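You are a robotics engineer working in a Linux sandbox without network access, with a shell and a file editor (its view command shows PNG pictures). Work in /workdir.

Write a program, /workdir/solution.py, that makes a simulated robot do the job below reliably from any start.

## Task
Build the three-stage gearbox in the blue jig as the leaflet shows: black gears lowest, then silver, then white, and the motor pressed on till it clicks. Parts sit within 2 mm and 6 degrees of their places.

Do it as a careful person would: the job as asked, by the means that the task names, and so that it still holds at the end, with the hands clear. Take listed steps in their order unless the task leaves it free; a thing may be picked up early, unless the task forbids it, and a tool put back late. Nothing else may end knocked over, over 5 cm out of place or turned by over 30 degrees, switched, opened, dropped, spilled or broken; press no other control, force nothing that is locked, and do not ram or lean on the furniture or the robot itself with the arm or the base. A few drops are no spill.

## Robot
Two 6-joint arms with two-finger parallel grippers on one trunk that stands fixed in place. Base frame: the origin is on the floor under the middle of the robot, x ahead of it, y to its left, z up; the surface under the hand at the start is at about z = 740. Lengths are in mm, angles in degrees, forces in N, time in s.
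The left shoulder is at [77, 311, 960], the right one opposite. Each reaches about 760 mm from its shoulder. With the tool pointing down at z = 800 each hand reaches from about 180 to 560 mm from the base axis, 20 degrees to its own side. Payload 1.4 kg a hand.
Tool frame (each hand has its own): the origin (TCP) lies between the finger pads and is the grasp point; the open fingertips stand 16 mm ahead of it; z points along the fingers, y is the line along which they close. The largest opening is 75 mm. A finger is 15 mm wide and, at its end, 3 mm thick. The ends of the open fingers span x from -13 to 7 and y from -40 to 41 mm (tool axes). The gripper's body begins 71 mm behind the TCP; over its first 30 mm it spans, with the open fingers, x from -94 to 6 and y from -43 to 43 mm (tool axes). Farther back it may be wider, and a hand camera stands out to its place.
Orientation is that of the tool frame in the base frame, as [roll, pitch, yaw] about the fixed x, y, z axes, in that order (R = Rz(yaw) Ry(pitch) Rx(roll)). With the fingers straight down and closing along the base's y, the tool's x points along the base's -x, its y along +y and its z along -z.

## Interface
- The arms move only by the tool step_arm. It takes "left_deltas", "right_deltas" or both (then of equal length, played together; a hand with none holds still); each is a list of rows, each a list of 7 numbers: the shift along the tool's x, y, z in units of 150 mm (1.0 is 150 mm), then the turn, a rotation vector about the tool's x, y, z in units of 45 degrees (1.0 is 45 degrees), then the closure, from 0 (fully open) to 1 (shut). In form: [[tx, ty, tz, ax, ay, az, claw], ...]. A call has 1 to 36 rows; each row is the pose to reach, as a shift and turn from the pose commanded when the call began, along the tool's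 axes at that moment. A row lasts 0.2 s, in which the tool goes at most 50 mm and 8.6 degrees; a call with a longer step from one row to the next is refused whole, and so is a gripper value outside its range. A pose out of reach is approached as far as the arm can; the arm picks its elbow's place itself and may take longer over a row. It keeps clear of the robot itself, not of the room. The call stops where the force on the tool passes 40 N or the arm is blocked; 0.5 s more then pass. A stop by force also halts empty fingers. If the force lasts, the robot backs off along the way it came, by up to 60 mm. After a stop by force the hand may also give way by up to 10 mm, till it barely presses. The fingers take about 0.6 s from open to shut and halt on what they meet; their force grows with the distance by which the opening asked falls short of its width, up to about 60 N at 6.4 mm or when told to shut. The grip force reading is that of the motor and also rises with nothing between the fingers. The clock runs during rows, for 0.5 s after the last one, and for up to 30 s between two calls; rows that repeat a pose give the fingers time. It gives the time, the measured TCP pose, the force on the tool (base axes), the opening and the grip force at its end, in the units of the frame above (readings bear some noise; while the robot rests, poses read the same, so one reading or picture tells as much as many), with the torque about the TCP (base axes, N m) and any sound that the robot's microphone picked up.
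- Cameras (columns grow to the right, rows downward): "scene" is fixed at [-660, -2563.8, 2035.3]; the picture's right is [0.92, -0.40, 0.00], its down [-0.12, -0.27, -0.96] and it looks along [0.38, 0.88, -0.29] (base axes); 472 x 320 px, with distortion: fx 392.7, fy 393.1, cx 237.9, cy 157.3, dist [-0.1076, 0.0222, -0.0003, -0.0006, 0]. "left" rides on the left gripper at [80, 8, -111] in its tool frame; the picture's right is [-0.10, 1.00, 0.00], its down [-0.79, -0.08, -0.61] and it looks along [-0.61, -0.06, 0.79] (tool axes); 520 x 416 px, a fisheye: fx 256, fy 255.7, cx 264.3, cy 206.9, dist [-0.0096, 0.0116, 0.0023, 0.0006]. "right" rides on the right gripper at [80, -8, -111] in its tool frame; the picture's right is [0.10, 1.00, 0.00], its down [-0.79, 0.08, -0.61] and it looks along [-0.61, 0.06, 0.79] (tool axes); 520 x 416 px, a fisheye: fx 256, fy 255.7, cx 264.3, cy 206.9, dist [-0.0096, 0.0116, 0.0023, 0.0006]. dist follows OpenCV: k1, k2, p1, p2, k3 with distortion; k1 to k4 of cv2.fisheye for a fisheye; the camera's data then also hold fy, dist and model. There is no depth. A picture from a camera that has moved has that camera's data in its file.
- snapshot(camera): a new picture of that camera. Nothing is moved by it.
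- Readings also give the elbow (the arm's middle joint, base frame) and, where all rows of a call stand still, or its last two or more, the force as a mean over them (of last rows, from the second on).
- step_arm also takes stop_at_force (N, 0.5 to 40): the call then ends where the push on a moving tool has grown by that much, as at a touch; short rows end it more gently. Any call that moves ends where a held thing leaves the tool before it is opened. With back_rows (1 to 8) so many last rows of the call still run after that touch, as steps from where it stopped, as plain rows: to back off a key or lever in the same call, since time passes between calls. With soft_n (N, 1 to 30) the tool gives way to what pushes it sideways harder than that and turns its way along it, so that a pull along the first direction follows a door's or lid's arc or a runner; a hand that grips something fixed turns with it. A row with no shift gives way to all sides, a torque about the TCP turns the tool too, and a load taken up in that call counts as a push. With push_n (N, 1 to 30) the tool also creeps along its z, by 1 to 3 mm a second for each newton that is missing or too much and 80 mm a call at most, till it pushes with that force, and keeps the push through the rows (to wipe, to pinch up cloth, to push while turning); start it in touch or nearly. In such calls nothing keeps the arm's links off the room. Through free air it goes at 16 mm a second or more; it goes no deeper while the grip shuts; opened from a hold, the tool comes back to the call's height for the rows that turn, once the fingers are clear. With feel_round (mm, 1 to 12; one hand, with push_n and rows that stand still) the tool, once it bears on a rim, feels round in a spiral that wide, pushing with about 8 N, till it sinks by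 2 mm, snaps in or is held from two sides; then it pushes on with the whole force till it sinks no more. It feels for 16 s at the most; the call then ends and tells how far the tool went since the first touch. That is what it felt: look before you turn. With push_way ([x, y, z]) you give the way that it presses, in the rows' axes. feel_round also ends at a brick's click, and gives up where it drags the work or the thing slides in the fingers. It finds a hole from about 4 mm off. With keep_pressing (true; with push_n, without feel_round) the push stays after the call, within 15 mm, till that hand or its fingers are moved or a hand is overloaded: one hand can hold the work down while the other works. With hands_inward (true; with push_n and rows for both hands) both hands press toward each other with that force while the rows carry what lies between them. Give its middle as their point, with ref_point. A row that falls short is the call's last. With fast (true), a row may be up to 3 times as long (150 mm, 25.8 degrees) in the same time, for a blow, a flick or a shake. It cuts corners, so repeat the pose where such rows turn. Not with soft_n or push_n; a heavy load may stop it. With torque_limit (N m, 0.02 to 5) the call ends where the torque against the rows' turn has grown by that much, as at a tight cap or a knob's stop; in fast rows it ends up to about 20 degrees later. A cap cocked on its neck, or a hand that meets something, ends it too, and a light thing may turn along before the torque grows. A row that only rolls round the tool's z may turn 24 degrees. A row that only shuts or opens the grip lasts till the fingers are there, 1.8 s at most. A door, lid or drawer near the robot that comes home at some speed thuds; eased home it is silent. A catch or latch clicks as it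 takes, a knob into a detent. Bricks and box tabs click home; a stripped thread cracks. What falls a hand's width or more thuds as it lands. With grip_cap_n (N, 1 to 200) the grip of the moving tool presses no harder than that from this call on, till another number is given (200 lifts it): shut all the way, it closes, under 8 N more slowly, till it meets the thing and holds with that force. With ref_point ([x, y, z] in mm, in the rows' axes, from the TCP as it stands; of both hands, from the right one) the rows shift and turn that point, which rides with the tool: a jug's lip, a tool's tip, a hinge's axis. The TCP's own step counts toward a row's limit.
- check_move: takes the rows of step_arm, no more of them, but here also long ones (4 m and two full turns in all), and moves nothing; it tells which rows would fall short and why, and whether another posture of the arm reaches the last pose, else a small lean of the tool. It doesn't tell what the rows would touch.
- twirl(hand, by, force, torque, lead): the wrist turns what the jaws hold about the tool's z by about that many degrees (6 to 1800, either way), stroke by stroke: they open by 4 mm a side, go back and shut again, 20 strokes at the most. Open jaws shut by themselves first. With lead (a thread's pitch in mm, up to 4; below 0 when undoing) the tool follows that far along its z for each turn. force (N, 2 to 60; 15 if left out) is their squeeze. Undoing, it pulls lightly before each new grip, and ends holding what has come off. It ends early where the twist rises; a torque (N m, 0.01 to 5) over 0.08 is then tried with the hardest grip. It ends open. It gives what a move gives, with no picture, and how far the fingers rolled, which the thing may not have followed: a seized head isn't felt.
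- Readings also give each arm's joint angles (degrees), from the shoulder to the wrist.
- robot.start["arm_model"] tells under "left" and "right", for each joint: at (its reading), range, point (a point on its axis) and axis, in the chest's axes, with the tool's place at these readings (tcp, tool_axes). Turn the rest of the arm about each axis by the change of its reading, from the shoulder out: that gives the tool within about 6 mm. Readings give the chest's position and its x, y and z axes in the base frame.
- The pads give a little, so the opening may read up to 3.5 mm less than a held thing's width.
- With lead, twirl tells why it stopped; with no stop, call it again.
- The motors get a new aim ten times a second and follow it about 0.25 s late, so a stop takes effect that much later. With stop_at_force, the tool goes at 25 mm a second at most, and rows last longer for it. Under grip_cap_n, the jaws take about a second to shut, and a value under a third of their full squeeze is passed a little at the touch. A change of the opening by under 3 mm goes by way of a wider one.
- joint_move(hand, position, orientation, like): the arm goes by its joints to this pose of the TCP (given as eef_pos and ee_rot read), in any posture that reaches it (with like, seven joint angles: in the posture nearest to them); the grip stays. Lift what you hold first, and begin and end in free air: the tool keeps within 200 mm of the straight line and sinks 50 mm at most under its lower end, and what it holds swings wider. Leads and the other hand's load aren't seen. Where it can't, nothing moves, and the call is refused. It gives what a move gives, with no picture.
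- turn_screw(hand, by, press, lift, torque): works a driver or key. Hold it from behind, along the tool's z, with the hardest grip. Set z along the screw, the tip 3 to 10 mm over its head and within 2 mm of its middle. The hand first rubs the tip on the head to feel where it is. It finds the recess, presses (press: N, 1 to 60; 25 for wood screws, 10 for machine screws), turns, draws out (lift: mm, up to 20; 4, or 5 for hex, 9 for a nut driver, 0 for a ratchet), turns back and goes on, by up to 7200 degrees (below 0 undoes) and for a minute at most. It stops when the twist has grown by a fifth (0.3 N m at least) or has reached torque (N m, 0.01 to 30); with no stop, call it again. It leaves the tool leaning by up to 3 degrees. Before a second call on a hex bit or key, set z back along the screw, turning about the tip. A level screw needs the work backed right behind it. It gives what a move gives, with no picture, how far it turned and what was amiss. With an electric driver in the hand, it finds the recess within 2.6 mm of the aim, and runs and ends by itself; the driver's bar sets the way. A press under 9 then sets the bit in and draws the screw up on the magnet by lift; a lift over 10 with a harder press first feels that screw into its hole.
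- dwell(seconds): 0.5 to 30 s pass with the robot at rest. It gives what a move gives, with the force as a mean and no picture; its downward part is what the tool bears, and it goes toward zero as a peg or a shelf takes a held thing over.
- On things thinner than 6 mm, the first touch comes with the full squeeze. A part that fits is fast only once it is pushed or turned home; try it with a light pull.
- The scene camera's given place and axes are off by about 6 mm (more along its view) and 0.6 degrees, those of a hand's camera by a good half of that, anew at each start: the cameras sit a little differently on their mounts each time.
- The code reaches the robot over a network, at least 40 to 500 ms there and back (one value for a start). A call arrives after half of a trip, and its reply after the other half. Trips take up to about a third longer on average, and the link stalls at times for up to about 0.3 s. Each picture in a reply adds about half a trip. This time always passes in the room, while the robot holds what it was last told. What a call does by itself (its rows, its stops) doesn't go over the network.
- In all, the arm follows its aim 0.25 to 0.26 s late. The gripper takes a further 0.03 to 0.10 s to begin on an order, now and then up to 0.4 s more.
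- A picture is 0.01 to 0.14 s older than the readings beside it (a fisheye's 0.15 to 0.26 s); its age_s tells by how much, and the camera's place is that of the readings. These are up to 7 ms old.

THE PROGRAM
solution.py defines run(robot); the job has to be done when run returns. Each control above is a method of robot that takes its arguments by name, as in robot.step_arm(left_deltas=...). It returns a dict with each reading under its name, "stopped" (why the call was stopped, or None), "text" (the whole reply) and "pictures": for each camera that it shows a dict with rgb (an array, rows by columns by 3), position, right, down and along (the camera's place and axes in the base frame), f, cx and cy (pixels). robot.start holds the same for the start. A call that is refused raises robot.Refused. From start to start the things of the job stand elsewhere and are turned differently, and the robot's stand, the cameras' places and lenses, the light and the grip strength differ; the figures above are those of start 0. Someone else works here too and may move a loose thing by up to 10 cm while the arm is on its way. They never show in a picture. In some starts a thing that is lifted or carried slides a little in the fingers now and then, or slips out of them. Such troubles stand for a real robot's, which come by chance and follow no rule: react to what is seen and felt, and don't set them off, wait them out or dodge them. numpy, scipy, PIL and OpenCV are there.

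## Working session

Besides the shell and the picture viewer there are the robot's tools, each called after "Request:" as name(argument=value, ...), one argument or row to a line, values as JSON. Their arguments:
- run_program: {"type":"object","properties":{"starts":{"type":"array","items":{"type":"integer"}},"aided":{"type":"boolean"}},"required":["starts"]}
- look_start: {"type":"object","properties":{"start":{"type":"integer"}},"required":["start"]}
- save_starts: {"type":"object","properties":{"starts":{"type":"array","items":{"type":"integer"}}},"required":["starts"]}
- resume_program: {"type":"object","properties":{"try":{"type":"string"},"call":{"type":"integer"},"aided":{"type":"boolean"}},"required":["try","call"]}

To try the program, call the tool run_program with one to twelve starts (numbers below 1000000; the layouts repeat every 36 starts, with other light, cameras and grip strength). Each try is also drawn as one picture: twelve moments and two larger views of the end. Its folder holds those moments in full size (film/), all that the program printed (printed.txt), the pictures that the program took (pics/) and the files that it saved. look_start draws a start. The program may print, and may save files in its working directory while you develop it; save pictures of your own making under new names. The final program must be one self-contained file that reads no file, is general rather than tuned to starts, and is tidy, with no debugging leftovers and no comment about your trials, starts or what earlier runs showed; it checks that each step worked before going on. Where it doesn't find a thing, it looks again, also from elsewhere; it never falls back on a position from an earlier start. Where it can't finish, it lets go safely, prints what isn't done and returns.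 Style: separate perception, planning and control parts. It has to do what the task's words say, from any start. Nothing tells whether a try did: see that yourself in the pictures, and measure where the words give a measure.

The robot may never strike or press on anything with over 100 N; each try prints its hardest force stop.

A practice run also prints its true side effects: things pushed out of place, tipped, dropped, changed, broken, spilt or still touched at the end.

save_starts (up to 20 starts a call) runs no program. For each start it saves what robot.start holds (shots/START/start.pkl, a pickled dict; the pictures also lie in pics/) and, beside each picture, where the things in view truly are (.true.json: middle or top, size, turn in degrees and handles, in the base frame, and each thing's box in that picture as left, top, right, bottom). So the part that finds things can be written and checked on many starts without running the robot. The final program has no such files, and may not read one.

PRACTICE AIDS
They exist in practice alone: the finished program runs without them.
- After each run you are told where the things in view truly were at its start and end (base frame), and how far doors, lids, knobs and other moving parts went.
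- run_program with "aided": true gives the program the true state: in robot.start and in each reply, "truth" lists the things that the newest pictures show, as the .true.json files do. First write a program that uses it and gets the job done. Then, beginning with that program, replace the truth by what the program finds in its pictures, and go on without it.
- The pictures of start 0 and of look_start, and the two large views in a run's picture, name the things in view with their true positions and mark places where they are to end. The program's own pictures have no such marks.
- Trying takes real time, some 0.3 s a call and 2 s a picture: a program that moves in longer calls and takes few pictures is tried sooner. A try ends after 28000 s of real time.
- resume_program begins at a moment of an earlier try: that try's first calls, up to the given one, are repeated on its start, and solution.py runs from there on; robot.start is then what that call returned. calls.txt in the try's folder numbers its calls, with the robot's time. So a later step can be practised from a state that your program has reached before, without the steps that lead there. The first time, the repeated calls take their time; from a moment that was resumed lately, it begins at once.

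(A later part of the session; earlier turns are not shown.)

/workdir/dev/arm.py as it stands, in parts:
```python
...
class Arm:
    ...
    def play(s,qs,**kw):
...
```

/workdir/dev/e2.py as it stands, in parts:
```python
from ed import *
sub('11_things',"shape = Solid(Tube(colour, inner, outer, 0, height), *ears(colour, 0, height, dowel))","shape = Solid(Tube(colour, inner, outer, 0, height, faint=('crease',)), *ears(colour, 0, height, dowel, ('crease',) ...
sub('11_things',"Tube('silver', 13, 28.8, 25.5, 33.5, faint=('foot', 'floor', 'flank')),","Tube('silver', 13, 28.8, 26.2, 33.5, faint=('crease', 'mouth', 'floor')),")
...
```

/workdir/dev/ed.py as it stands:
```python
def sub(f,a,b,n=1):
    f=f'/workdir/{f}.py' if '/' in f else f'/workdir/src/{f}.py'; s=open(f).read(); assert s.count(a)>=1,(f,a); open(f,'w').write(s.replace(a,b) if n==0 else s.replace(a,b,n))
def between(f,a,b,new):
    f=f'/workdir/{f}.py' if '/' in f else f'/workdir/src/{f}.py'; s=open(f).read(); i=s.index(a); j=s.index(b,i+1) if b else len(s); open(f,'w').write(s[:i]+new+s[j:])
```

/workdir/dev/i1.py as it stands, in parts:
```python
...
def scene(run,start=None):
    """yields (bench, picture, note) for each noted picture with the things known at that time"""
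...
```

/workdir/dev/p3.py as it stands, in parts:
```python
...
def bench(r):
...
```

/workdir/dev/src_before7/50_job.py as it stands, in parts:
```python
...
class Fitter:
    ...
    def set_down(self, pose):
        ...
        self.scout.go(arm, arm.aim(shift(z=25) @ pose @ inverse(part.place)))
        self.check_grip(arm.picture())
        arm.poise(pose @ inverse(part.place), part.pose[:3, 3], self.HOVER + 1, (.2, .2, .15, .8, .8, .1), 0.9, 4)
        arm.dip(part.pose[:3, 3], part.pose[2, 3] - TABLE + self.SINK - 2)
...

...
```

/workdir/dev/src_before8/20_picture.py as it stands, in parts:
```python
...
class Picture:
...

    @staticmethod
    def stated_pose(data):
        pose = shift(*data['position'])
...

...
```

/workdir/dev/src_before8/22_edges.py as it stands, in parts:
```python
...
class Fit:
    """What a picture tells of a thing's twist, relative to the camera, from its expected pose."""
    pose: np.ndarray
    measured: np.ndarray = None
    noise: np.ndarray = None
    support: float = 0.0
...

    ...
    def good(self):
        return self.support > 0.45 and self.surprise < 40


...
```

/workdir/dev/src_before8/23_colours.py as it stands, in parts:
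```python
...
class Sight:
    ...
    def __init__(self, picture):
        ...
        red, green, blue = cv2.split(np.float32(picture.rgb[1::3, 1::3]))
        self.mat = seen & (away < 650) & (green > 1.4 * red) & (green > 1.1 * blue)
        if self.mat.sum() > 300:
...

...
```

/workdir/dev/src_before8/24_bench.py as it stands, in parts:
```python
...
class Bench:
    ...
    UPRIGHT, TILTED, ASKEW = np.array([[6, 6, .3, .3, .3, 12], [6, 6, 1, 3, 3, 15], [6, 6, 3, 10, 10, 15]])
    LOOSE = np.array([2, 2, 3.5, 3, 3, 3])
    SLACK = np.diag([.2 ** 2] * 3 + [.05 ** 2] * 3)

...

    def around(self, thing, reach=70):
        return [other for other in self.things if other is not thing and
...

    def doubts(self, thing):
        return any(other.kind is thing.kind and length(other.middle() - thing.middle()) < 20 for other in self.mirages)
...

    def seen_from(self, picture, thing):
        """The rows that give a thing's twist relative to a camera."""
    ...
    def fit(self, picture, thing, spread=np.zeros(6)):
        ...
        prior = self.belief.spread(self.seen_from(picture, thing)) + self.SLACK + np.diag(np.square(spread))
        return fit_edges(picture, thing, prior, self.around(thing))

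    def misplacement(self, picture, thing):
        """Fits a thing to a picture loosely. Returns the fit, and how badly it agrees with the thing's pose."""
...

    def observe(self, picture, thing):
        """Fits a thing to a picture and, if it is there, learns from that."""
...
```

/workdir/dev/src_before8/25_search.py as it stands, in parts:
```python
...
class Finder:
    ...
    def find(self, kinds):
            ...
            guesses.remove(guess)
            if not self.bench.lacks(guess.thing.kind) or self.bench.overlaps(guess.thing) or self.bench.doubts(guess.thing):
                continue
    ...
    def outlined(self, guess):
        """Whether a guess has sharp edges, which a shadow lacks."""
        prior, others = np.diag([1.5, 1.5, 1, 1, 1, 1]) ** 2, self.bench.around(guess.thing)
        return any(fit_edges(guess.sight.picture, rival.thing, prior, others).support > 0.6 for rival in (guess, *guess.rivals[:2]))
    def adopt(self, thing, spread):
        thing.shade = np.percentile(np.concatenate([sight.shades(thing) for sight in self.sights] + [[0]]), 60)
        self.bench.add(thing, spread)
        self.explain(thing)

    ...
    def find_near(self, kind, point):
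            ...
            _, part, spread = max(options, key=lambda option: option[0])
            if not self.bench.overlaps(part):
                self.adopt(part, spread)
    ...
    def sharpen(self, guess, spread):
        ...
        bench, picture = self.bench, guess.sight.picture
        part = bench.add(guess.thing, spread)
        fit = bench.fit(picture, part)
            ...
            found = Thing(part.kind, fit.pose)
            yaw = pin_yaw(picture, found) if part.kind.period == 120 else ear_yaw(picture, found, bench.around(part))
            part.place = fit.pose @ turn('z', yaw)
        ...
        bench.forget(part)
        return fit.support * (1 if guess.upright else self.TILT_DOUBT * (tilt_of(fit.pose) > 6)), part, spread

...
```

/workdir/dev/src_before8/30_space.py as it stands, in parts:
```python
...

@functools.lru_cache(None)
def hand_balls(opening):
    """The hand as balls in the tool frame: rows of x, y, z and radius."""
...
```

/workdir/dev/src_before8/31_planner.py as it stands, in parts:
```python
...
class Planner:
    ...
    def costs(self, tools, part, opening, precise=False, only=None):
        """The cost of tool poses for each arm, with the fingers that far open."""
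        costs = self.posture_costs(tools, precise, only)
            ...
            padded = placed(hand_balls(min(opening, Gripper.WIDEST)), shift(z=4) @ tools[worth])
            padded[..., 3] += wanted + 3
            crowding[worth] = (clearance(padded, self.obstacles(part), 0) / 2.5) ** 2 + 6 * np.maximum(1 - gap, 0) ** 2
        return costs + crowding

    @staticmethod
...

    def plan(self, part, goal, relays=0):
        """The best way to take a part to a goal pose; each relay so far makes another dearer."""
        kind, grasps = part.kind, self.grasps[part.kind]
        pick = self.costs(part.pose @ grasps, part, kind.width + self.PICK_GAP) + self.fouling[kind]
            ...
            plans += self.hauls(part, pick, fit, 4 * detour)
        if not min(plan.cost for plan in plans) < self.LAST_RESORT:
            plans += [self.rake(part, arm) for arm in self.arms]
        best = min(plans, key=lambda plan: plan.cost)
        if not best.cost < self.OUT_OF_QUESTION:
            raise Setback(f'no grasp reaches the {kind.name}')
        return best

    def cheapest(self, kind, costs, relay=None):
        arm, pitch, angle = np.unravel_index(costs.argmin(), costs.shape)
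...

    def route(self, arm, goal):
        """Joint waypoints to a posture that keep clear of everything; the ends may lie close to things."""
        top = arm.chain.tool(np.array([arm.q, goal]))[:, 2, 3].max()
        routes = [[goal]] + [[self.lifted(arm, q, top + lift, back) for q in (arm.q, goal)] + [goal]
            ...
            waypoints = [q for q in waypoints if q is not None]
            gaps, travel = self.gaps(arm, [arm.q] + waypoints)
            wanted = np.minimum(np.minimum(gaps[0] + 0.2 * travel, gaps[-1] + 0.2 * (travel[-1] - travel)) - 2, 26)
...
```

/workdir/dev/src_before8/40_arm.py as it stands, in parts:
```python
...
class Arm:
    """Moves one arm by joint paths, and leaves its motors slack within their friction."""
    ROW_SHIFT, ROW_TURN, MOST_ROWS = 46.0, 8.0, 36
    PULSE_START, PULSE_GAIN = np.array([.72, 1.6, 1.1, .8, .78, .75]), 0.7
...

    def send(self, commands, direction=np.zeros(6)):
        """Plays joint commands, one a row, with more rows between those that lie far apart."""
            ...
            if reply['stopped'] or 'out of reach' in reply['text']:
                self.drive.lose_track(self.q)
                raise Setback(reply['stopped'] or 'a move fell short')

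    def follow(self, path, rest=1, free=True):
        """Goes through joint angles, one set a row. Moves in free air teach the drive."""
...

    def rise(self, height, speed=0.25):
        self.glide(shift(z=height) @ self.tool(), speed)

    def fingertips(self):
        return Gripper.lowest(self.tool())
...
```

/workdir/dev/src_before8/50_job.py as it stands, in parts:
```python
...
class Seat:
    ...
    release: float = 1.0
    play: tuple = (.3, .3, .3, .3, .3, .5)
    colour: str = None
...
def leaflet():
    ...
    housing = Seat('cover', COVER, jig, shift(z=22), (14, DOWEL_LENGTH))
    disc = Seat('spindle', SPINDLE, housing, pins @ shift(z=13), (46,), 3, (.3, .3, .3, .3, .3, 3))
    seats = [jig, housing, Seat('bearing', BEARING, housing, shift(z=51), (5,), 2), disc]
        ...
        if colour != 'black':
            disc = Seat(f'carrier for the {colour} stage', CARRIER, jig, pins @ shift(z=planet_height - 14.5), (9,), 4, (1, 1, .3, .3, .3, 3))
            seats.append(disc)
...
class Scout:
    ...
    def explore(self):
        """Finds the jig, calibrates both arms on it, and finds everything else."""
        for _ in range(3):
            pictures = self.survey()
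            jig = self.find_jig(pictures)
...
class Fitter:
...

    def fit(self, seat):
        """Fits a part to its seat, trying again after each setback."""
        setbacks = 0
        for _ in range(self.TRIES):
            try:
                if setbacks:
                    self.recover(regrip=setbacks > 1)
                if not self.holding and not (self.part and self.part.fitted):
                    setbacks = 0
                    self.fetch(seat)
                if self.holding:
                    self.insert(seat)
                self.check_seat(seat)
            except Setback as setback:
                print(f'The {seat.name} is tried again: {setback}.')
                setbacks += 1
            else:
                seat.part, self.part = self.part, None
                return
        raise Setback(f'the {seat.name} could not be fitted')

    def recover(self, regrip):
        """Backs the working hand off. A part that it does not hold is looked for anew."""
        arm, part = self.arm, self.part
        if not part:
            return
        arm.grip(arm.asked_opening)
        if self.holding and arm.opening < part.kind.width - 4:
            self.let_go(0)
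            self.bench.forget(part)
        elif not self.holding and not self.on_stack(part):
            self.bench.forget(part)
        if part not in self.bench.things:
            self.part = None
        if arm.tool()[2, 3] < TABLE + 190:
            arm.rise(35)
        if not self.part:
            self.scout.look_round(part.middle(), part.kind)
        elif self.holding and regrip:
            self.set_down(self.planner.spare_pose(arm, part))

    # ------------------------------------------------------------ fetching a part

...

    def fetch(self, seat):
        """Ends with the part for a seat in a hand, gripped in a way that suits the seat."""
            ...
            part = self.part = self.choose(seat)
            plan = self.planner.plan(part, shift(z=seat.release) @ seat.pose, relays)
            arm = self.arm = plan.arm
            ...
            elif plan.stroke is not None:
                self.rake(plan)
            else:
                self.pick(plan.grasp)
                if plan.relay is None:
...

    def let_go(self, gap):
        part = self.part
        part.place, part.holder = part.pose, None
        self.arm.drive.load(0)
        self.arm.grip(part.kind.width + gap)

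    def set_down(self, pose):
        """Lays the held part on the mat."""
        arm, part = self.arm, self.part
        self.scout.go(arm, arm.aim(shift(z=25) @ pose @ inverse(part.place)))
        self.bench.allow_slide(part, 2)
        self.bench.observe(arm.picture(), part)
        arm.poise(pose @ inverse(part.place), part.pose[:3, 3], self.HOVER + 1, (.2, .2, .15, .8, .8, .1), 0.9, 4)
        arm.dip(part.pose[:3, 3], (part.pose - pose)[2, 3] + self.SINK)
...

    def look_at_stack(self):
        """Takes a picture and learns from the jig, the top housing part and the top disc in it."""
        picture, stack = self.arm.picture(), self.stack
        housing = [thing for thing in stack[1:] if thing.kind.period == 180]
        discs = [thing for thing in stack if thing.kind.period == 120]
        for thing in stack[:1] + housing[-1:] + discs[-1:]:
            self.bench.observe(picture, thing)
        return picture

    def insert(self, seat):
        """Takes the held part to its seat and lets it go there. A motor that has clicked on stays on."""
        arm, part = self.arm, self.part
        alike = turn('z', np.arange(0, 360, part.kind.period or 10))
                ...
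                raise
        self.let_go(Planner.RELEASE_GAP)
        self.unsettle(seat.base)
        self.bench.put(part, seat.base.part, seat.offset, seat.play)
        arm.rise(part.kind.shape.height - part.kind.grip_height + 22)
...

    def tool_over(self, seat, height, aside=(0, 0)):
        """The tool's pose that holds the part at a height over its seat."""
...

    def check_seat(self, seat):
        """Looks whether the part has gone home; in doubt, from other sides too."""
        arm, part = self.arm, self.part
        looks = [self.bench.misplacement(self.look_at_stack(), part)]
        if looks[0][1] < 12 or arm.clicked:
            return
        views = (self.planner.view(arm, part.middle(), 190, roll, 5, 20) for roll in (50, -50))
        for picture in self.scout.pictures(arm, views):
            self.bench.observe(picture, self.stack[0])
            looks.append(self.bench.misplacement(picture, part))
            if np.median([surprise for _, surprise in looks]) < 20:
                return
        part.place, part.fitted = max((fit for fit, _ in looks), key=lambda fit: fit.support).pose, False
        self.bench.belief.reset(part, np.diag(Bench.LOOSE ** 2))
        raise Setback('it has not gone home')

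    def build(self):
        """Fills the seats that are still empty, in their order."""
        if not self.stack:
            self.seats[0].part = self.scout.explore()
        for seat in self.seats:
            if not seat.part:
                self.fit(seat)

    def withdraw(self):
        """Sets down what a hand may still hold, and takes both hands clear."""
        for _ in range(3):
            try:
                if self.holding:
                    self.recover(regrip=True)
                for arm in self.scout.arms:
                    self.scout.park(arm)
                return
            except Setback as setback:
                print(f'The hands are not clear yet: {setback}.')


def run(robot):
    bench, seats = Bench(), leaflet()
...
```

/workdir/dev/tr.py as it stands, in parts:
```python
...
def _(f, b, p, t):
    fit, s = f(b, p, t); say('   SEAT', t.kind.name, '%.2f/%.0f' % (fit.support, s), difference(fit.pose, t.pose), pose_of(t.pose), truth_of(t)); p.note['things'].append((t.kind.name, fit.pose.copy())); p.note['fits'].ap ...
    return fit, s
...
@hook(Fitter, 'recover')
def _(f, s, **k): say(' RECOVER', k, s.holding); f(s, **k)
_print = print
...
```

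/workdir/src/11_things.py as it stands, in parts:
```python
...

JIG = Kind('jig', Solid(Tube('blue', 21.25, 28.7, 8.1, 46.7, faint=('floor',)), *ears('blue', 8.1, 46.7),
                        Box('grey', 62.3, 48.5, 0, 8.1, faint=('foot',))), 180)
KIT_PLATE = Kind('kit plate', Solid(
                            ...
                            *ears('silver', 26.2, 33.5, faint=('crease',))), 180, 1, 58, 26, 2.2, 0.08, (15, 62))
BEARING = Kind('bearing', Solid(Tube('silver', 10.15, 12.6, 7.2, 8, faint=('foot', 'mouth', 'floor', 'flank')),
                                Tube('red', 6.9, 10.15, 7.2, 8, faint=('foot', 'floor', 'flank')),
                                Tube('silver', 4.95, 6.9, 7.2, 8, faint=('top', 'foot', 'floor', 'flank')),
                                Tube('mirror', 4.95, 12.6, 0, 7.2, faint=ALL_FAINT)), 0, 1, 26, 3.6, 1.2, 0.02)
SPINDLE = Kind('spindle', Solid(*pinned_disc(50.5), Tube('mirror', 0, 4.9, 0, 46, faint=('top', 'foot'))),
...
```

```bash
cd /workdir/dev; cat > m4.py <<'EOF'
# along-ray bias of each stacked kind against the KF's jig
from i1 import *
seats=leaflet(); R={}
for run in sys.argv[1:]:
    cnt={}
    for n,make in scene(run):
        if n['tag'] not in('insert','hover','check_seat') or not n['things'] or n['things'][0][0]!='jig': continue
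        fitted=[k for k in n['known'] if k[3]]
        key=len(fitted); cnt[key]=cnt.get(key,0)+1
        if not fitted or cnt[key]>3: continue
        b,p=make(); J=next(t for t in b.things if t.kind is JIG); J.place=n['things'][0][1]
        F=[t for t in b.things if t.fitted]
        for t in F:
            s=min([s for s in seats if s.kind is t.kind],key=lambda s:length((J.pose@s.home-t.pose)[:3,3])); 
            yaw=wrap(heading(t.pose[:3,0])-heading((J.pose@s.home)[:3,0]),t.kind.period or 1)
            if t.kind is not PLANET: t.place=J.pose@s.home@turn('z',yaw)
        for t in [J]+F:
            if t.kind is PLANET: continue
            b.belief.reset(t,np.diag(np.square([2,2,2,.1,.1,2]))); f=b.fit(p,t)
            if f.support<.55 or f.count<100: continue
            m=np.array([0,0,t.kind.shape.height-7]); d=apply(f.pose,m)-apply(t.pose,m); ray=apply(t.pose,m)-p.eye; dist=length(ray); ray/=dist
            side=np.cross(ray,(0,0,1)); side/=length(side); up=np.cross(side,ray)
            R.setdefault(t.kind.name,[]).append([d@ray,d@up,d@side,dist,f.support])
for k,a in R.items():
    a=np.array(a); print('%-12s'%k,len(a),'ray',np.percentile(a[:,0],[10,50,90]),'up',np.percentile(a[:,1],[10,50,90]),'side',np.percentile(a[:,2],[10,50,90]),np.median(a[:,3:],0))
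EOF
python3 m4.py 026_start{10,11,16,17,18,2,5}
```

```text
jig          240 ray [-0.21  0.08  0.34] up [-0.15 -0.03  0.1 ] side [-0.12  0.    0.12] [188.85   0.9 ]
cover        120 ray [-1.04 -0.13  0.92] up [-1.   -0.79 -0.52] side [-0.3   0.14  0.45] [173.04   0.83]
bearing      21 ray [-2.24 -1.45 -0.58] up [-1.84 -1.51 -1.13] side [-0.52 -0.03  0.26] [186.77   0.76]
spindle      32 ray [-1.92 -0.41  2.79] up [-1.58 -1.01 -0.56] side [-0.08  0.34  0.82] [156.29   0.65]
black ring   100 ray [-1.52 -0.47  0.96] up [-1.48 -0.6  -0.04] side [-0.51  0.07  0.48] [174.7   0.8]
carrier      50 ray [-2.46 -1.04  0.68] up [-1.4  -0.84  0.97] side [-0.86  0.08  1.2 ] [164.57   0.74]
silver ring  54 ray [-1.09 -0.22  0.6 ] up [-1.11 -0.64 -0.16] side [-0.76 -0.12  1.02] [180.57   0.84]
white ring   8 ray [-1.37 -0.72 -0.56] up [-1.26 -0.6  -0.07] side [-1.   -0.58  0.83] [180.82   0.88]
motor        1 ray [-2.94 -2.94 -2.94] up [0.22 0.22 0.22] side [1.71 1.71 1.71] [171.67   0.76]
```

```bash
cd /workdir/dev; cat > e3.py <<'EOF'
from ed import *
# models
sub('11_things',"""Tube('blue', 21.25, 28.7, 8.1, 46.7, faint=('floor',)), *ears('blue', 8.1, 46.7),
                        Box('grey', 62.3, 48.5, 0, 8.1, faint=('foot',))""","""Tube('blue', 21.25, 28.7, 9.1, 47.7, faint=('floor',)), *ears('blue', 9.1, 47.7),
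                        Box('grey', 62.3, 48.5, 0, 9.1, faint=('foot',))""")
sub('11_things',"7.2, 8, faint","6.6, 7.4, faint",0)
sub('11_things',"Tube('mirror', 4.95, 12.6, 0, 7.2,","Tube('mirror', 4.95, 12.6, 0, 6.6,")
# table outline
sub('23_colours',"""        self.mat = seen & (away < 650) & (green""","""        self.mat = seen & (away < min(650, 2.5 * (picture.eye[2] - TABLE))) & (green""")
# bench
between('24_bench',"    def around(self","    def doubts",'''    def hiders(self, picture, thing):
        """The things that may stand between a camera and a thing."""
        way = thing.middle() - picture.eye

        def aside(other):
            to = other.middle() - picture.eye
            return length(to - way * np.clip(to @ way / (way @ way), 0, 1)) - other.kind.shape.extent

        return [other for other in self.things if other is not thing and aside(other) < thing.kind.shape.extent]

    def fits_in(self, thing):
        """Whether a thing would lie on the table, and not inside another one."""
        points = apply(thing.pose, np.vstack([thing.kind.shape.rims, thing.kind.shape.middle]))
        near = [other for other in self.things if other.kind in PARTS + [JIG] and
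                length(other.middle() - thing.middle()) < other.kind.shape.extent + thing.kind.shape.extent]
        return self.table.margin(thing.middle()) > 0.7 * min(thing.kind.shape.radius, 30) and all(
            other.kind.shape.distance(apply(inverse(other.pose), points)).min() > -4 for other in near)

''')
sub('24_bench','''    def seen_from(self''','''    def footing(self, part, spread):
        """The spread of a resting part's pose, widened where there is a step in the floor under it."""
        step = np.ptp([self.floor(part.middle() + way) for way in 12 * turn('z', range(0, 360, 60))[:, :3, 0]])
        return np.maximum(spread, step * np.array([0, 0, .6, .3, .3, 0]))

    def seen_from(self''')
sub('24_bench',"fit_edges(picture, thing, prior, self.around(thing))","fit_edges(picture, thing, prior, self.hiders(picture, thing))")
between('24_bench',"    def misplacement(","    def observe(",'''    def misplacement(self, picture, part):
        """Fits a part to a picture loosely. Returns the fit, and how far it has the part's ears,
        or else its middle, from where they should be, across the line of sight."""
        fit = self.fit(picture, part, self.LOOSE)
        marks = [(side * EAR * (part.kind.period == 180), 0, part.kind.shape.height - DOWEL_LENGTH) for side in (-1, 1)]
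        rays = apply(part.pose, marks) - picture.eye
        return fit, (length(np.cross(apply(fit.pose, marks) - picture.eye, rays)) / length(rays)).max()

    def follow_grip(self, picture, part):
        """Learns from a picture how a held part lies. It is taken to have slid only if its edges clearly say so."""
        self.allow_slide(part, 0.4)
        held, slid = self.fit(picture, part), self.fit(picture, part, self.SLID)
        if slid.support > max(held.support * held.good + 0.1, Fit.LEAST_SUPPORT + 0.8 / np.sqrt(slid.count + 1)):
            self.allow_slide(part, 3)
        self.observe(picture, part)

''')
sub('24_bench',"    LOOSE = np.array([2, 2, 3.5, 3, 3, 3])","    LOOSE, SLID = np.array([[2, 2, 3.5, 3, 3, 3], [1, 1, 3, 6, 6, 1]])")
sub('22_edges','''    """What a picture tells of a thing's twist, relative to the camera, from its expected pose."""
''','''    """What a picture tells of a thing's twist, relative to the camera, from its expected pose.
    Its support is the share of the count points on its outline that lie on edges."""
    LEAST_SUPPORT = 0.45
''')
sub('22_edges',"self.support > 0.45 and","self.support > self.LEAST_SUPPORT and")
# search
sub('25_search',"or self.bench.overlaps(guess.thing) or","or not self.bench.fits_in(guess.thing) or")
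sub('25_search',"self.bench.around(guess.thing)","self.bench.hiders(guess.sight.picture, guess.thing)")
sub('25_search',"            if not self.bench.overlaps(part):","            if self.bench.fits_in(part):")
sub('25_search',"bench.around(part))","bench.hiders(picture, part))")
sub('25_search',"        self.bench.add(thing, spread)\n        self.explain(thing)","        self.bench.add(thing, self.bench.footing(thing, spread))\n        self.explain(thing)")
sub('25_search',"part = bench.add(guess.thing, spread)","part = bench.add(guess.thing, bench.footing(guess.thing, spread))")
sub('25_search',"""        return fit.support * (1 if guess.upright else self.TILT_DOUBT * (tilt_of(fit.pose) > 6)), part, spread""",
"""        rests = abs(apply(fit.pose, part.kind.shape.rims)[:, 2].min() - bench.floor(part.middle())) < 7
        return fit.support * (1 if guess.upright else self.TILT_DOUBT * rests * (tilt_of(fit.pose) > 6)), part, spread""")
# arm
sub('40_arm',"def send(self, commands, direction=np.zeros(6)):","def send(self, commands, direction=np.zeros(6)):")
sub('40_arm',"""                self.drive.lose_track(self.q)
                raise Setback(reply['stopped'] or 'a move fell short')
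""","""                self.drive.lose_track(self.q)
                if reply['stopped'] or np.ptp(rows, 0).any():
                    raise Setback(reply['stopped'] or 'a move fell short')
""")
between('40_arm',"    def rise(","    def fingertips",'''    def raised(self, tool, height, back=0):
        """A tool pose raised by a height, and drawn back toward the shoulder at least as far as the elbow needs."""
        outward = turn('z', heading(tool[:3, 3] - self.chain.base))[:2, 0]
        poses = shift(*-np.outer(outward, back + np.arange(0, 150, 5)), height) @ tool
        bends = self.chain.solve(poses)[:, 2]
        return poses[np.argmax(bends >= min(self.LEAST_BEND, self.chain.solve(tool)[2], bends.max()))]

    def rise(self, height, speed=0.25):
        self.glide(self.raised(self.tool(), height), speed)

''')
sub('40_arm',"    ROW_SHIFT, ROW_TURN, MOST_ROWS = 46.0, 8.0, 36","    ROW_SHIFT, ROW_TURN, MOST_ROWS, LEAST_BEND = 46.0, 8.0, 36, 24")
between('31_planner',"    @staticmethod\n    def lifted","    def route","")
between('31_planner',"        top = arm.chain.tool(np.array([arm.q, goal]))","            gaps, travel = self.gaps",'''        ends = arm.chain.tool(np.array([arm.q, goal]))
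        routes = [[]] + [[arm.chain.solve(arm.raised(end, ends[:, 2, 3].max() + lift - end[2, 3], back)) for end in ends]
                         for lift, back in ((0, 0), (30, 0), (60, 0), (100, 0), (60, 60), (140, 30), (120, 110), (200, 60))]
        options = []
        for waypoints in routes:
            waypoints = [q for q in waypoints if arm.chain.margin(q) > 6] + [goal]
''')
EOF
python3 e3.py; grep -n "around(\|overlaps(\|lifted(" ../src/*.py
```

```text
(no output)
```

```bash
cd /workdir/dev; cat > e4.py <<'EOF'
from ed import *
sub('40_arm',"min(self.LEAST_BEND, self.chain.solve(tool)[2], bends.max())","min(self.LEAST_BEND, bends.max())")
sub('31_planner',"""            padded[..., 3] += wanted + 3
            crowding[worth] = (clearance(padded, self.obstacles(part), 0) / 2.5) ** 2 + 6 * np.maximum(1 - gap, 0) ** 2
""","""            padded[..., 3] += wanted + 3
            hidden = clearance(placed(SIGHT_LINE, shift(z=10) @ tools[worth]), self.obstacles(part), 0)
            crowding[worth] = (clearance(padded, self.obstacles(part), 0) / 2.5) ** 2 + 6 * np.maximum(1 - gap, 0) ** 2 - hidden
""")
sub('31_planner',"""@functools.lru_cache(None)
def hand_balls""","""SIGHT_LINE = np.linspace((70, 0, -92, 4), (22, 0, 0, 8), 8)


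@functools.lru_cache(None)
def hand_balls""")
sub('31_planner','''"""The cost of tool poses for each arm, with the fingers that far open."""''','''"""The cost of tool poses for each arm, with the fingers that far open and the camera's view of them free."""''')
sub('31_planner','''    def plan(self, part, goal, relays=0):
        """The best way to take a part to a goal pose; each relay so far makes another dearer."""
''','''    def plan(self, part, goal, relays=0, wary=False):
        """The best way to take a part to a goal pose; each relay so far makes another dearer.
        A wary plan rakes a small part nearer rather than take it at full stretch."""
''')
sub('31_planner','''        if not min(plan.cost for plan in plans) < self.LAST_RESORT:
            plans += [self.rake(part, arm) for arm in self.arms]
        best = min(plans, key=lambda plan: plan.cost)
''','''        best = min(plans, key=lambda plan: plan.cost)
        if wary and kind in SMALL_PARTS and best.arm.chain.solve(part.pose @ best.grasp)[2] < Arm.LEAST_BEND:
            best.cost = self.OUT_OF_QUESTION - 1
        if not best.cost < self.LAST_RESORT:
            best = min([best] + [self.rake(part, arm) for arm in self.arms], key=lambda plan: plan.cost)
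''')
# job
sub('50_job',"(46,), 3, (.3, .3, .3, .3, .3, 3))","(46,), 3, (.3, .3, .2, .1, .1, 3))")
sub('50_job',"(9,), 4, (1, 1, .3, .3, .3, 3))","(9,), 4, (1, 1, .2, .2, .2, 3))")
sub('50_job',"play: tuple = (.3, .3, .3, .3, .3, .5)","play: tuple = (.3, .3, .2, .15, .15, .5)")
between('50_job',"    def fit(self, seat):","    # ------------------------------------------------------------ fetching",'''    def fit(self, seat):
        """Fits a part to its seat, trying again after each setback."""
        setbacks = 0
        for tries in range(self.TRIES):
            try:
                if setbacks:
                    self.recover(seat, regrip=setbacks > 1)
                if not self.holding and not (self.part and self.part.fitted):
                    setbacks = 0
                    self.fetch(seat, wary=tries % 3 == 2)
                if self.holding:
                    self.insert(seat)
                self.check_seat(seat)
            except Setback as setback:
                print(f'The {seat.name} is tried again: {setback}.')
                setbacks += 1
            else:
                seat.part, self.part = self.part, None
                return
        raise Setback(f'the {seat.name} could not be fitted')

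    def recover(self, seat, regrip):
        """Backs the working hand off. A part that it no longer holds is looked for anew: at
        its seat if it was last over the stack, otherwise round where it was."""
        arm, part = self.arm, self.part
        if not part:
            return
        arm.grip(arm.asked_opening)
        if self.holding and arm.opening < part.kind.width - 4:
            self.let_go(Planner.RELEASE_GAP)
            if self.on_stack(part):
                self.bench.put(part, seat.base.part, seat.offset, seat.play)
        if arm.tool()[2, 3] < TABLE + 190:
            arm.rise(35)
        if self.holding and regrip:
            self.set_down(self.planner.spare_pose(arm, part))
        elif not self.holding and not self.on_stack(part):
            self.lose_part()

    def lose_part(self):
        """Forgets where the part was, and looks round that place for it."""
        part, self.part = self.part, None
        self.bench.forget(part)
        self.scout.look_round(part.middle(), part.kind)

''')
sub('50_job',"    def fetch(self, seat):","    def fetch(self, seat, wary):")
sub('50_job',"@ seat.pose, relays)","@ seat.pose, relays, wary and not relays)")
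sub('50_job',"""                self.rake(plan)
""","""                self.rake(plan)
                wary = False
""")
sub('50_job',"@ seat.pose, relays, wary and not relays)","@ seat.pose, relays, wary)")
sub('50_job',"""        self.part = None
        self.bench.forget(part)
        self.scout.look_round(part.middle() + plan.stroke, part.kind)
""","""        part.place = shift(*plan.stroke / 2) @ part.place
        self.lose_part()
""")
between('50_job',"        for _ in range(3):\n            before = arm.fingertips()[2]","    def let_go",'''        for depth in (7, 7, 10, 14, 18):
            before = arm.fingertips()[2]
            arm.dip(arm.fingertips(), depth)
            if before - 1.5 < arm.fingertips()[2] < part.pose[2, 3] + 4:
                self.bench.touch_floor(part, arm.sensor)
                return
        raise Setback('the fingers do not get down to the floor')

    def check_grip(self, picture):
        """Finds the held part in a picture; it may have slid in the fingers, or out of them."""
        if self.arm.opening < self.part.kind.width - 4:
            raise Setback('it has slipped out of the fingers')
        self.bench.follow_grip(picture, self.part)

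''')
between('50_job',"    def let_go(self","    def set_down",'''    def let_go(self, gap):
        """Opens the fingers by a gap."""
        part = self.part
        part.place, part.holder = part.pose, None
        self.arm.drive.load(0)
        self.arm.grip(part.kind.width + gap)

''')
sub('50_job',"""        self.bench.allow_slide(part, 2)
        self.bench.observe(arm.picture(), part)
""","""        self.check_grip(arm.picture())
""")
between('50_job',"    def look_at_stack","    def insert(",'''    def look_at_stack(self):
        """Takes a picture and learns from the jig, the top housing part and the top disc in it.
        While a disc is being filled, its gears show how it is turned."""
        picture, stack = self.arm.picture(), self.stack
        housing = [thing for thing in stack[1:] if thing.kind.period == 180]
        discs = [thing for thing in stack if thing.kind.period == 120]
        gears = stack[stack.index(discs[-1]) + 1:] if self.part.kind is PLANET else []
        for thing in stack[:1] + housing[-1:] + gears + discs[-1:]:
            self.bench.observe(picture, thing)
        return picture

''')
between('50_job',"        self.let_go(Planner.RELEASE_GAP)\n        self.unsettle(seat.base)","    def tool_over",'''        self.unsettle(seat.base, 5)
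        self.bench.put(part, seat.base.part, seat.offset, seat.play)
        self.let_go(Planner.RELEASE_GAP)
        arm.rise(part.kind.shape.height - part.kind.grip_height + 22)

    def unsettle(self, seat, yaw):
        """Allows for a disc's having been pushed about within its play and turned, with its gears."""
        if seat.kind.period == 120:
            self.bench.loosen(seat.part, (0.7 * seat.play[0], 0.7 * seat.play[1], 0, 0, 0, yaw))
            for rider in self.seats:
                if rider.base is seat and rider.part:
                    self.bench.put(rider.part, seat.part, rider.offset, rider.play)

''')
sub('50_job',"                self.unsettle(seat.base)\n","                self.unsettle(seat.base, 2)\n")
between('50_job',"    def check_seat","    def build(",'''    def check_seat(self, seat):
        """Looks whether the part has gone home; in doubt, from other sides too. The motor's click is proof enough."""
        arm, part = self.arm, self.part
        if part.kind is MOTOR and arm.clicked:
            return
        fits, offsets, allowed = [], [], {180: 1.8, 120: 3.0, 0: 3.6}[part.kind.period]
        for roll in (None, 50, -50):
            if roll:
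                view = self.planner.view(arm, part.middle(), 190, roll, 5, 20)
                if view is None:
                    continue
                self.scout.go(arm, view)
            picture = self.look_at_stack()
            if part.kind is PLANET:
                self.bench.observe(picture, part)
            fit, offset = self.bench.misplacement(picture, part)
            if fit.support > Fit.LEAST_SUPPORT and part.kind is not MOTOR:
                offsets.append(offset)
                if np.median(offsets) < allowed * (0.8 if len(offsets) < 2 and roll != -50 else 1):
                    return
            fits.append(fit)
        best = max(fits, key=lambda fit: fit.support)
        if best.support < Fit.LEAST_SUPPORT:
            self.lose_part()
            raise Setback('it is not seen at its seat')
        part.place, part.fitted = best.pose, False
        self.bench.belief.reset(part, np.diag(Bench.LOOSE ** 2))
        raise Setback('it has not gone home')

''')
between('50_job',"    def withdraw","def run(",'''    def withdraw(self):
        """Sets down what a hand may still hold, and takes both hands clear."""
        for _ in range(3):
            try:
                if self.holding:
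                    self.recover(next(seat for seat in self.seats if not seat.part), regrip=True)
                for arm in self.scout.arms:
                    self.scout.park(arm)
                return
            except Setback as setback:
                print(f'The hands are not clear yet: {setback}.')


''')
sub('dev/tr',"def _(f, s, **k): say(' RECOVER', k, s.holding); f(s, **k)","def _(f, s, *r, **k): say(' RECOVER', k, s.holding); f(s, *r, **k)")
sub('dev/tr',"say('   SEAT', t.kind.name, '%.2f/%.0f'","say('   SEAT', t.kind.name, '%.2f/%.1f'")
EOF
python3 e4.py; sed -n '/def inspect/,/def rake/p' ../src/50_job.py
```

```text
    def inspect(self):
        """Finds the part anew from close by, and returns it. If it has gone, it is looked for nearby."""
        part, picture = self.part, self.arm.picture()
        if self.on_stack(part):
            self.bench.loosen(part, Bench.LOOSE)
            if self.bench.observe(picture, part):
                return part
        self.bench.forget(part)
        self.part = Finder(self.bench, [picture]).find_near(part.kind, part.middle())
        if self.part:
            self.part.inspected = True
        else:
            self.bench.mirages.append(part)
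            self.scout.look_round(part.middle(), part.kind)
        return self.part

    def rake(self, plan):Traceback (most recent call last):
  File "/workdir/dev/e4.py", line 9, in <module>
    sub('31_planner',"""@functools.lru_cache(None)
    ~~~^^^^^^^^^^^^^^^^^^^^^^^^^^^^^^^^^^^^^^^^^^^
    def hand_balls""","""SIGHT_LINE = np.linspace((70, 0, -92, 4), (22, 0, 0, 8), 8)
    ^^^^^^^^^^^^^^^^^^^^^^^^^^^^^^^^^^^^^^^^^^^^^^^^^^^^^^^^^^^^^^^^^^^^^^^^^^^^^^^^
    ...<2 lines>...
    @functools.lru_cache(None)
    ^^^^^^^^^^^^^^^^^^^^^^^^^^
    def hand_balls""")
    ^^^^^^^^^^^^^^^^^^
  File "/workdir/dev/ed.py", line 2, in sub
    f=f'/workdir/{f}.py' if '/' in f else f'/workdir/src/{f}.py'; s=open(f).read(); assert s.count(a)>=1,(f,a); open(f,'w').write(s.replace(a,b) if n==0 else s.replace(a,b,n))
                                                                                           ^^^^^^^^^^^^^
AssertionError: ('/workdir/src/31_planner.py', '@functools.lru_cache(None)\ndef hand_balls')
```

```bash
cd /workdir; wc -l src/*.py; cat dev/e4.py
```

```text
   100 src/00_head.py
   144 src/10_solids.py
   149 src/11_things.py
    73 src/12_chain.py
    62 src/20_picture.py
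   135 src/21_belief.py
   125 src/22_edges.py
   138 src/23_colours.py
   174 src/24_bench.py
   205 src/25_search.py
    62 src/30_space.py
   200 src/31_planner.py
   254 src/40_arm.py
   503 src/50_job.py
  2324 total
from ed import *
sub('40_arm',"min(self.LEAST_BEND, self.chain.solve(tool)[2], bends.max())","min(self.LEAST_BEND, bends.max())")
sub('31_planner',"""            padded[..., 3] += wanted + 3
            crowding[worth] = (clearance(padded, self.obstacles(part), 0) / 2.5) ** 2 + 6 * np.maximum(1 - gap, 0) ** 2
""","""            padded[..., 3] += wanted + 3
            hidden = clearance(placed(SIGHT_LINE, shift(z=10) @ tools[worth]), self.obstacles(part), 0)
            crowding[worth] = (clearance(padded, self.obstacles(part), 0) / 2.5) ** 2 + 6 * np.maximum(1 - gap, 0) ** 2 - hidden
""")
sub('31_planner',"""@functools.lru_cache(None)
def hand_balls""","""SIGHT_LINE = np.linspace((70, 0, -92, 4), (22, 0, 0, 8), 8)


@functools.lru_cache(None)
def hand_balls""")
sub('31_planner','''"""The cost of tool poses for each arm, with the fingers that far open."""''','''"""The cost of tool poses for each arm, with the fingers that far open and the camera's view of them free."""''')
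sub('31_planner','''    def plan(self, part, goal, relays=0):
        """The best way to take a part to a goal pose; each relay so far makes another dearer."""
''','''    def plan(self, part, goal, relays=0, wary=False):
        """The best way to take a part to a goal pose; each relay so far makes another dearer.
        A wary plan rakes a small part nearer rather than take it at full stretch."""
''')
sub('31_planner','''        if not min(plan.cost for plan in plans) < self.LAST_RESORT:
            plans += [self.rake(part, arm) for arm in self.arms]
        best = min(plans, key=lambda plan: plan.cost)
''','''        best = min(plans, key=lambda plan: plan.cost)
        if wary and kind in SMALL_PARTS and best.arm.chain.solve(part.pose @ best.grasp)[2] < Arm.LEAST_BEND:
            best.cost = self.OUT_OF_QUESTION - 1
        if not best.cost < self.LAST_RESORT:
            best = min([best] + [self.rake(part, arm) for arm in self.arms], key=lambda plan: plan.cost)
''')
# job
sub('50_job',"(46,), 3, (.3, .3, .3, .3, .3, 3))","(46,), 3, (.3, .3, .2, .1, .1, 3))")
sub('50_job',"(9,), 4, (1, 1, .3, .3, .3, 3))","(9,), 4, (1, 1, .2, .2, .2, 3))")
sub('50_job',"play: tuple = (.3, .3, .3, .3, .3, .5)","play: tuple = (.3, .3, .2, .15, .15, .5)")
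between('50_job',"    def fit(self, seat):","    # ------------------------------------------------------------ fetching",'''    def fit(self, seat):
        """Fits a part to its seat, trying again after each setback."""
        setbacks = 0
        for tries in range(self.TRIES):
            try:
                if setbacks:
                    self.recover(seat, regrip=setbacks > 1)
                if not self.holding and not (self.part and self.part.fitted):
                    setbacks = 0
                    self.fetch(seat, wary=tries % 3 == 2)
                if self.holding:
                    self.insert(seat)
                self.check_seat(seat)
            except Setback as setback:
                print(f'The {seat.name} is tried again: {setback}.')
                setbacks += 1
            else:
                seat.part, self.part = self.part, None
                return
        raise Setback(f'the {seat.name} could not be fitted')

    def recover(self, seat, regrip):
        """Backs the working hand off. A part that it no longer holds is looked for anew: at
        its seat if it was last over the stack, otherwise round where it was."""
        arm, part = self.arm, self.part
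        if not part:
            return
        arm.grip(arm.asked_opening)
        if self.holding and arm.opening < part.kind.width - 4:
            self.let_go(Planner.RELEASE_GAP)
            if self.on_stack(part):
                self.bench.put(part, seat.base.part, seat.offset, seat.play)
        if arm.tool()[2, 3] < TABLE + 190:
            arm.rise(35)
        if self.holding and regrip:
            self.set_down(self.planner.spare_pose(arm, part))
        elif not self.holding and not self.on_stack(part):
            self.lose_part()

    def lose_part(self):
        """Forgets where the part was, and looks round that place for it."""
        part, self.part = self.part, None
        self.bench.forget(part)
        self.scout.look_round(part.middle(), part.kind)

''')
sub('50_job',"    def fetch(self, seat):","    def fetch(self, seat, wary):")
sub('50_job',"@ seat.pose, relays)","@ seat.pose, relays, wary and not relays)")
sub('50_job',"""                self.rake(plan)
""","""                self.rake(plan)
                wary = False
""")
sub('50_job',"@ seat.pose, relays, wary and not relays)","@ seat.pose, relays, wary)")
sub('50_job',"""        self.part = None
        self.bench.forget(part)
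        self.scout.look_round(part.middle() + plan.stroke, part.kind)
""","""        part.place = shift(*plan.stroke / 2) @ part.place
        self.lose_part()
""")
between('50_job',"        for _ in range(3):\n            before = arm.fingertips()[2]","    def let_go",'''        for depth in (7, 7, 10, 14, 18):
            before = arm.fingertips()[2]
            arm.dip(arm.fingertips(), depth)
            if before - 1.5 < arm.fingertips()[2] < part.pose[2, 3] + 4:
                self.bench.touch_floor(part, arm.sensor)
                return
        raise Setback('the fingers do not get down to the floor')

    def check_grip(self, picture):
        """Finds the held part in a picture; it may have slid in the fingers, or out of them."""
        if self.arm.opening < self.part.kind.width - 4:
            raise Setback('it has slipped out of the fingers')
        self.bench.follow_grip(picture, self.part)

''')
between('50_job',"    def let_go(self","    def set_down",'''    def let_go(self, gap):
        """Opens the fingers by a gap."""
        part = self.part
        part.place, part.holder = part.pose, None
        self.arm.drive.load(0)
        self.arm.grip(part.kind.width + gap)

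''')
sub('50_job',"""        self.bench.allow_slide(part, 2)
        self.bench.observe(arm.picture(), part)
""","""        self.check_grip(arm.picture())
""")
between('50_job',"    def look_at_stack","    def insert(",'''    def look_at_stack(self):
        """Takes a picture and learns from the jig, the top housing part and the top disc in it.
        While a disc is being filled, its gears show how it is turned."""
        picture, stack = self.arm.picture(), self.stack
        housing = [thing for thing in stack[1:] if thing.kind.period == 180]
        discs = [thing for thing in stack if thing.kind.period == 120]
        gears = stack[stack.index(discs[-1]) + 1:] if self.part.kind is PLANET else []
        for thing in stack[:1] + housing[-1:] + gears + discs[-1:]:
            self.bench.observe(picture, thing)
        return picture

''')
between('50_job',"        self.let_go(Planner.RELEASE_GAP)\n        self.unsettle(seat.base)","    def tool_over",'''        self.unsettle(seat.base, 5)
        self.bench.put(part, seat.base.part, seat.offset, seat.play)
        self.let_go(Planner.RELEASE_GAP)
        arm.rise(part.kind.shape.height - part.kind.grip_height + 22)

    def unsettle(self, seat, yaw):
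        """Allows for a disc's having been pushed about within its play and turned, with its gears."""
        if seat.kind.period == 120:
            self.bench.loosen(seat.part, (0.7 * seat.play[0], 0.7 * seat.play[1], 0, 0, 0, yaw))
            for rider in self.seats:
                if rider.base is seat and rider.part:
                    self.bench.put(rider.part, seat.part, rider.offset, rider.play)

''')
sub('50_job',"                self.unsettle(seat.base)\n","                self.unsettle(seat.base, 2)\n")
between('50_job',"    def check_seat","    def build(",'''    def check_seat(self, seat):
        """Looks whether the part has gone home; in doubt, from other sides too. The motor's click is proof enough."""
        arm, part = self.arm, self.part
        if part.kind is MOTOR and arm.clicked:
            return
        fits, offsets, allowed = [], [], {180: 1.8, 120: 3.0, 0: 3.6}[part.kind.period]
        for roll in (None, 50, -50):
            if roll:
                view = self.planner.view(arm, part.middle(), 190, roll, 5, 20)
                if view is None:
                    continue
                self.scout.go(arm, view)
            picture = self.look_at_stack()
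            if part.kind is PLANET:
                self.bench.observe(picture, part)
            fit, offset = self.bench.misplacement(picture, part)
            if fit.support > Fit.LEAST_SUPPORT and part.kind is not MOTOR:
                offsets.append(offset)
                if np.median(offsets) < allowed * (0.8 if len(offsets) < 2 and roll != -50 else 1):
                    return
            fits.append(fit)
        best = max(fits, key=lambda fit: fit.support)
        if best.support < Fit.LEAST_SUPPORT:
            self.lose_part()
            raise Setback('it is not seen at its seat')
        part.place, part.fitted = best.pose, False
        self.bench.belief.reset(part, np.diag(Bench.LOOSE ** 2))
        raise Setback('it has not gone home')

''')
between('50_job',"    def withdraw","def run(",'''    def withdraw(self):
        """Sets down what a hand may still hold, and takes both hands clear."""
        for _ in range(3):
            try:
                if self.holding:
                    self.recover(next(seat for seat in self.seats if not seat.part), regrip=True)
                for arm in self.scout.arms:
                    self.scout.park(arm)
                return
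            except Setback as setback:
                print(f'The hands are not clear yet: {setback}.')


''')
sub('dev/tr',"def _(f, s, **k): say(' RECOVER', k, s.holding); f(s, **k)","def _(f, s, *r, **k): say(' RECOVER', k, s.holding); f(s, *r, **k)")
sub('dev/tr',"say('   SEAT', t.kind.name, '%.2f/%.0f'","say('   SEAT', t.kind.name, '%.2f/%.1f'")
```

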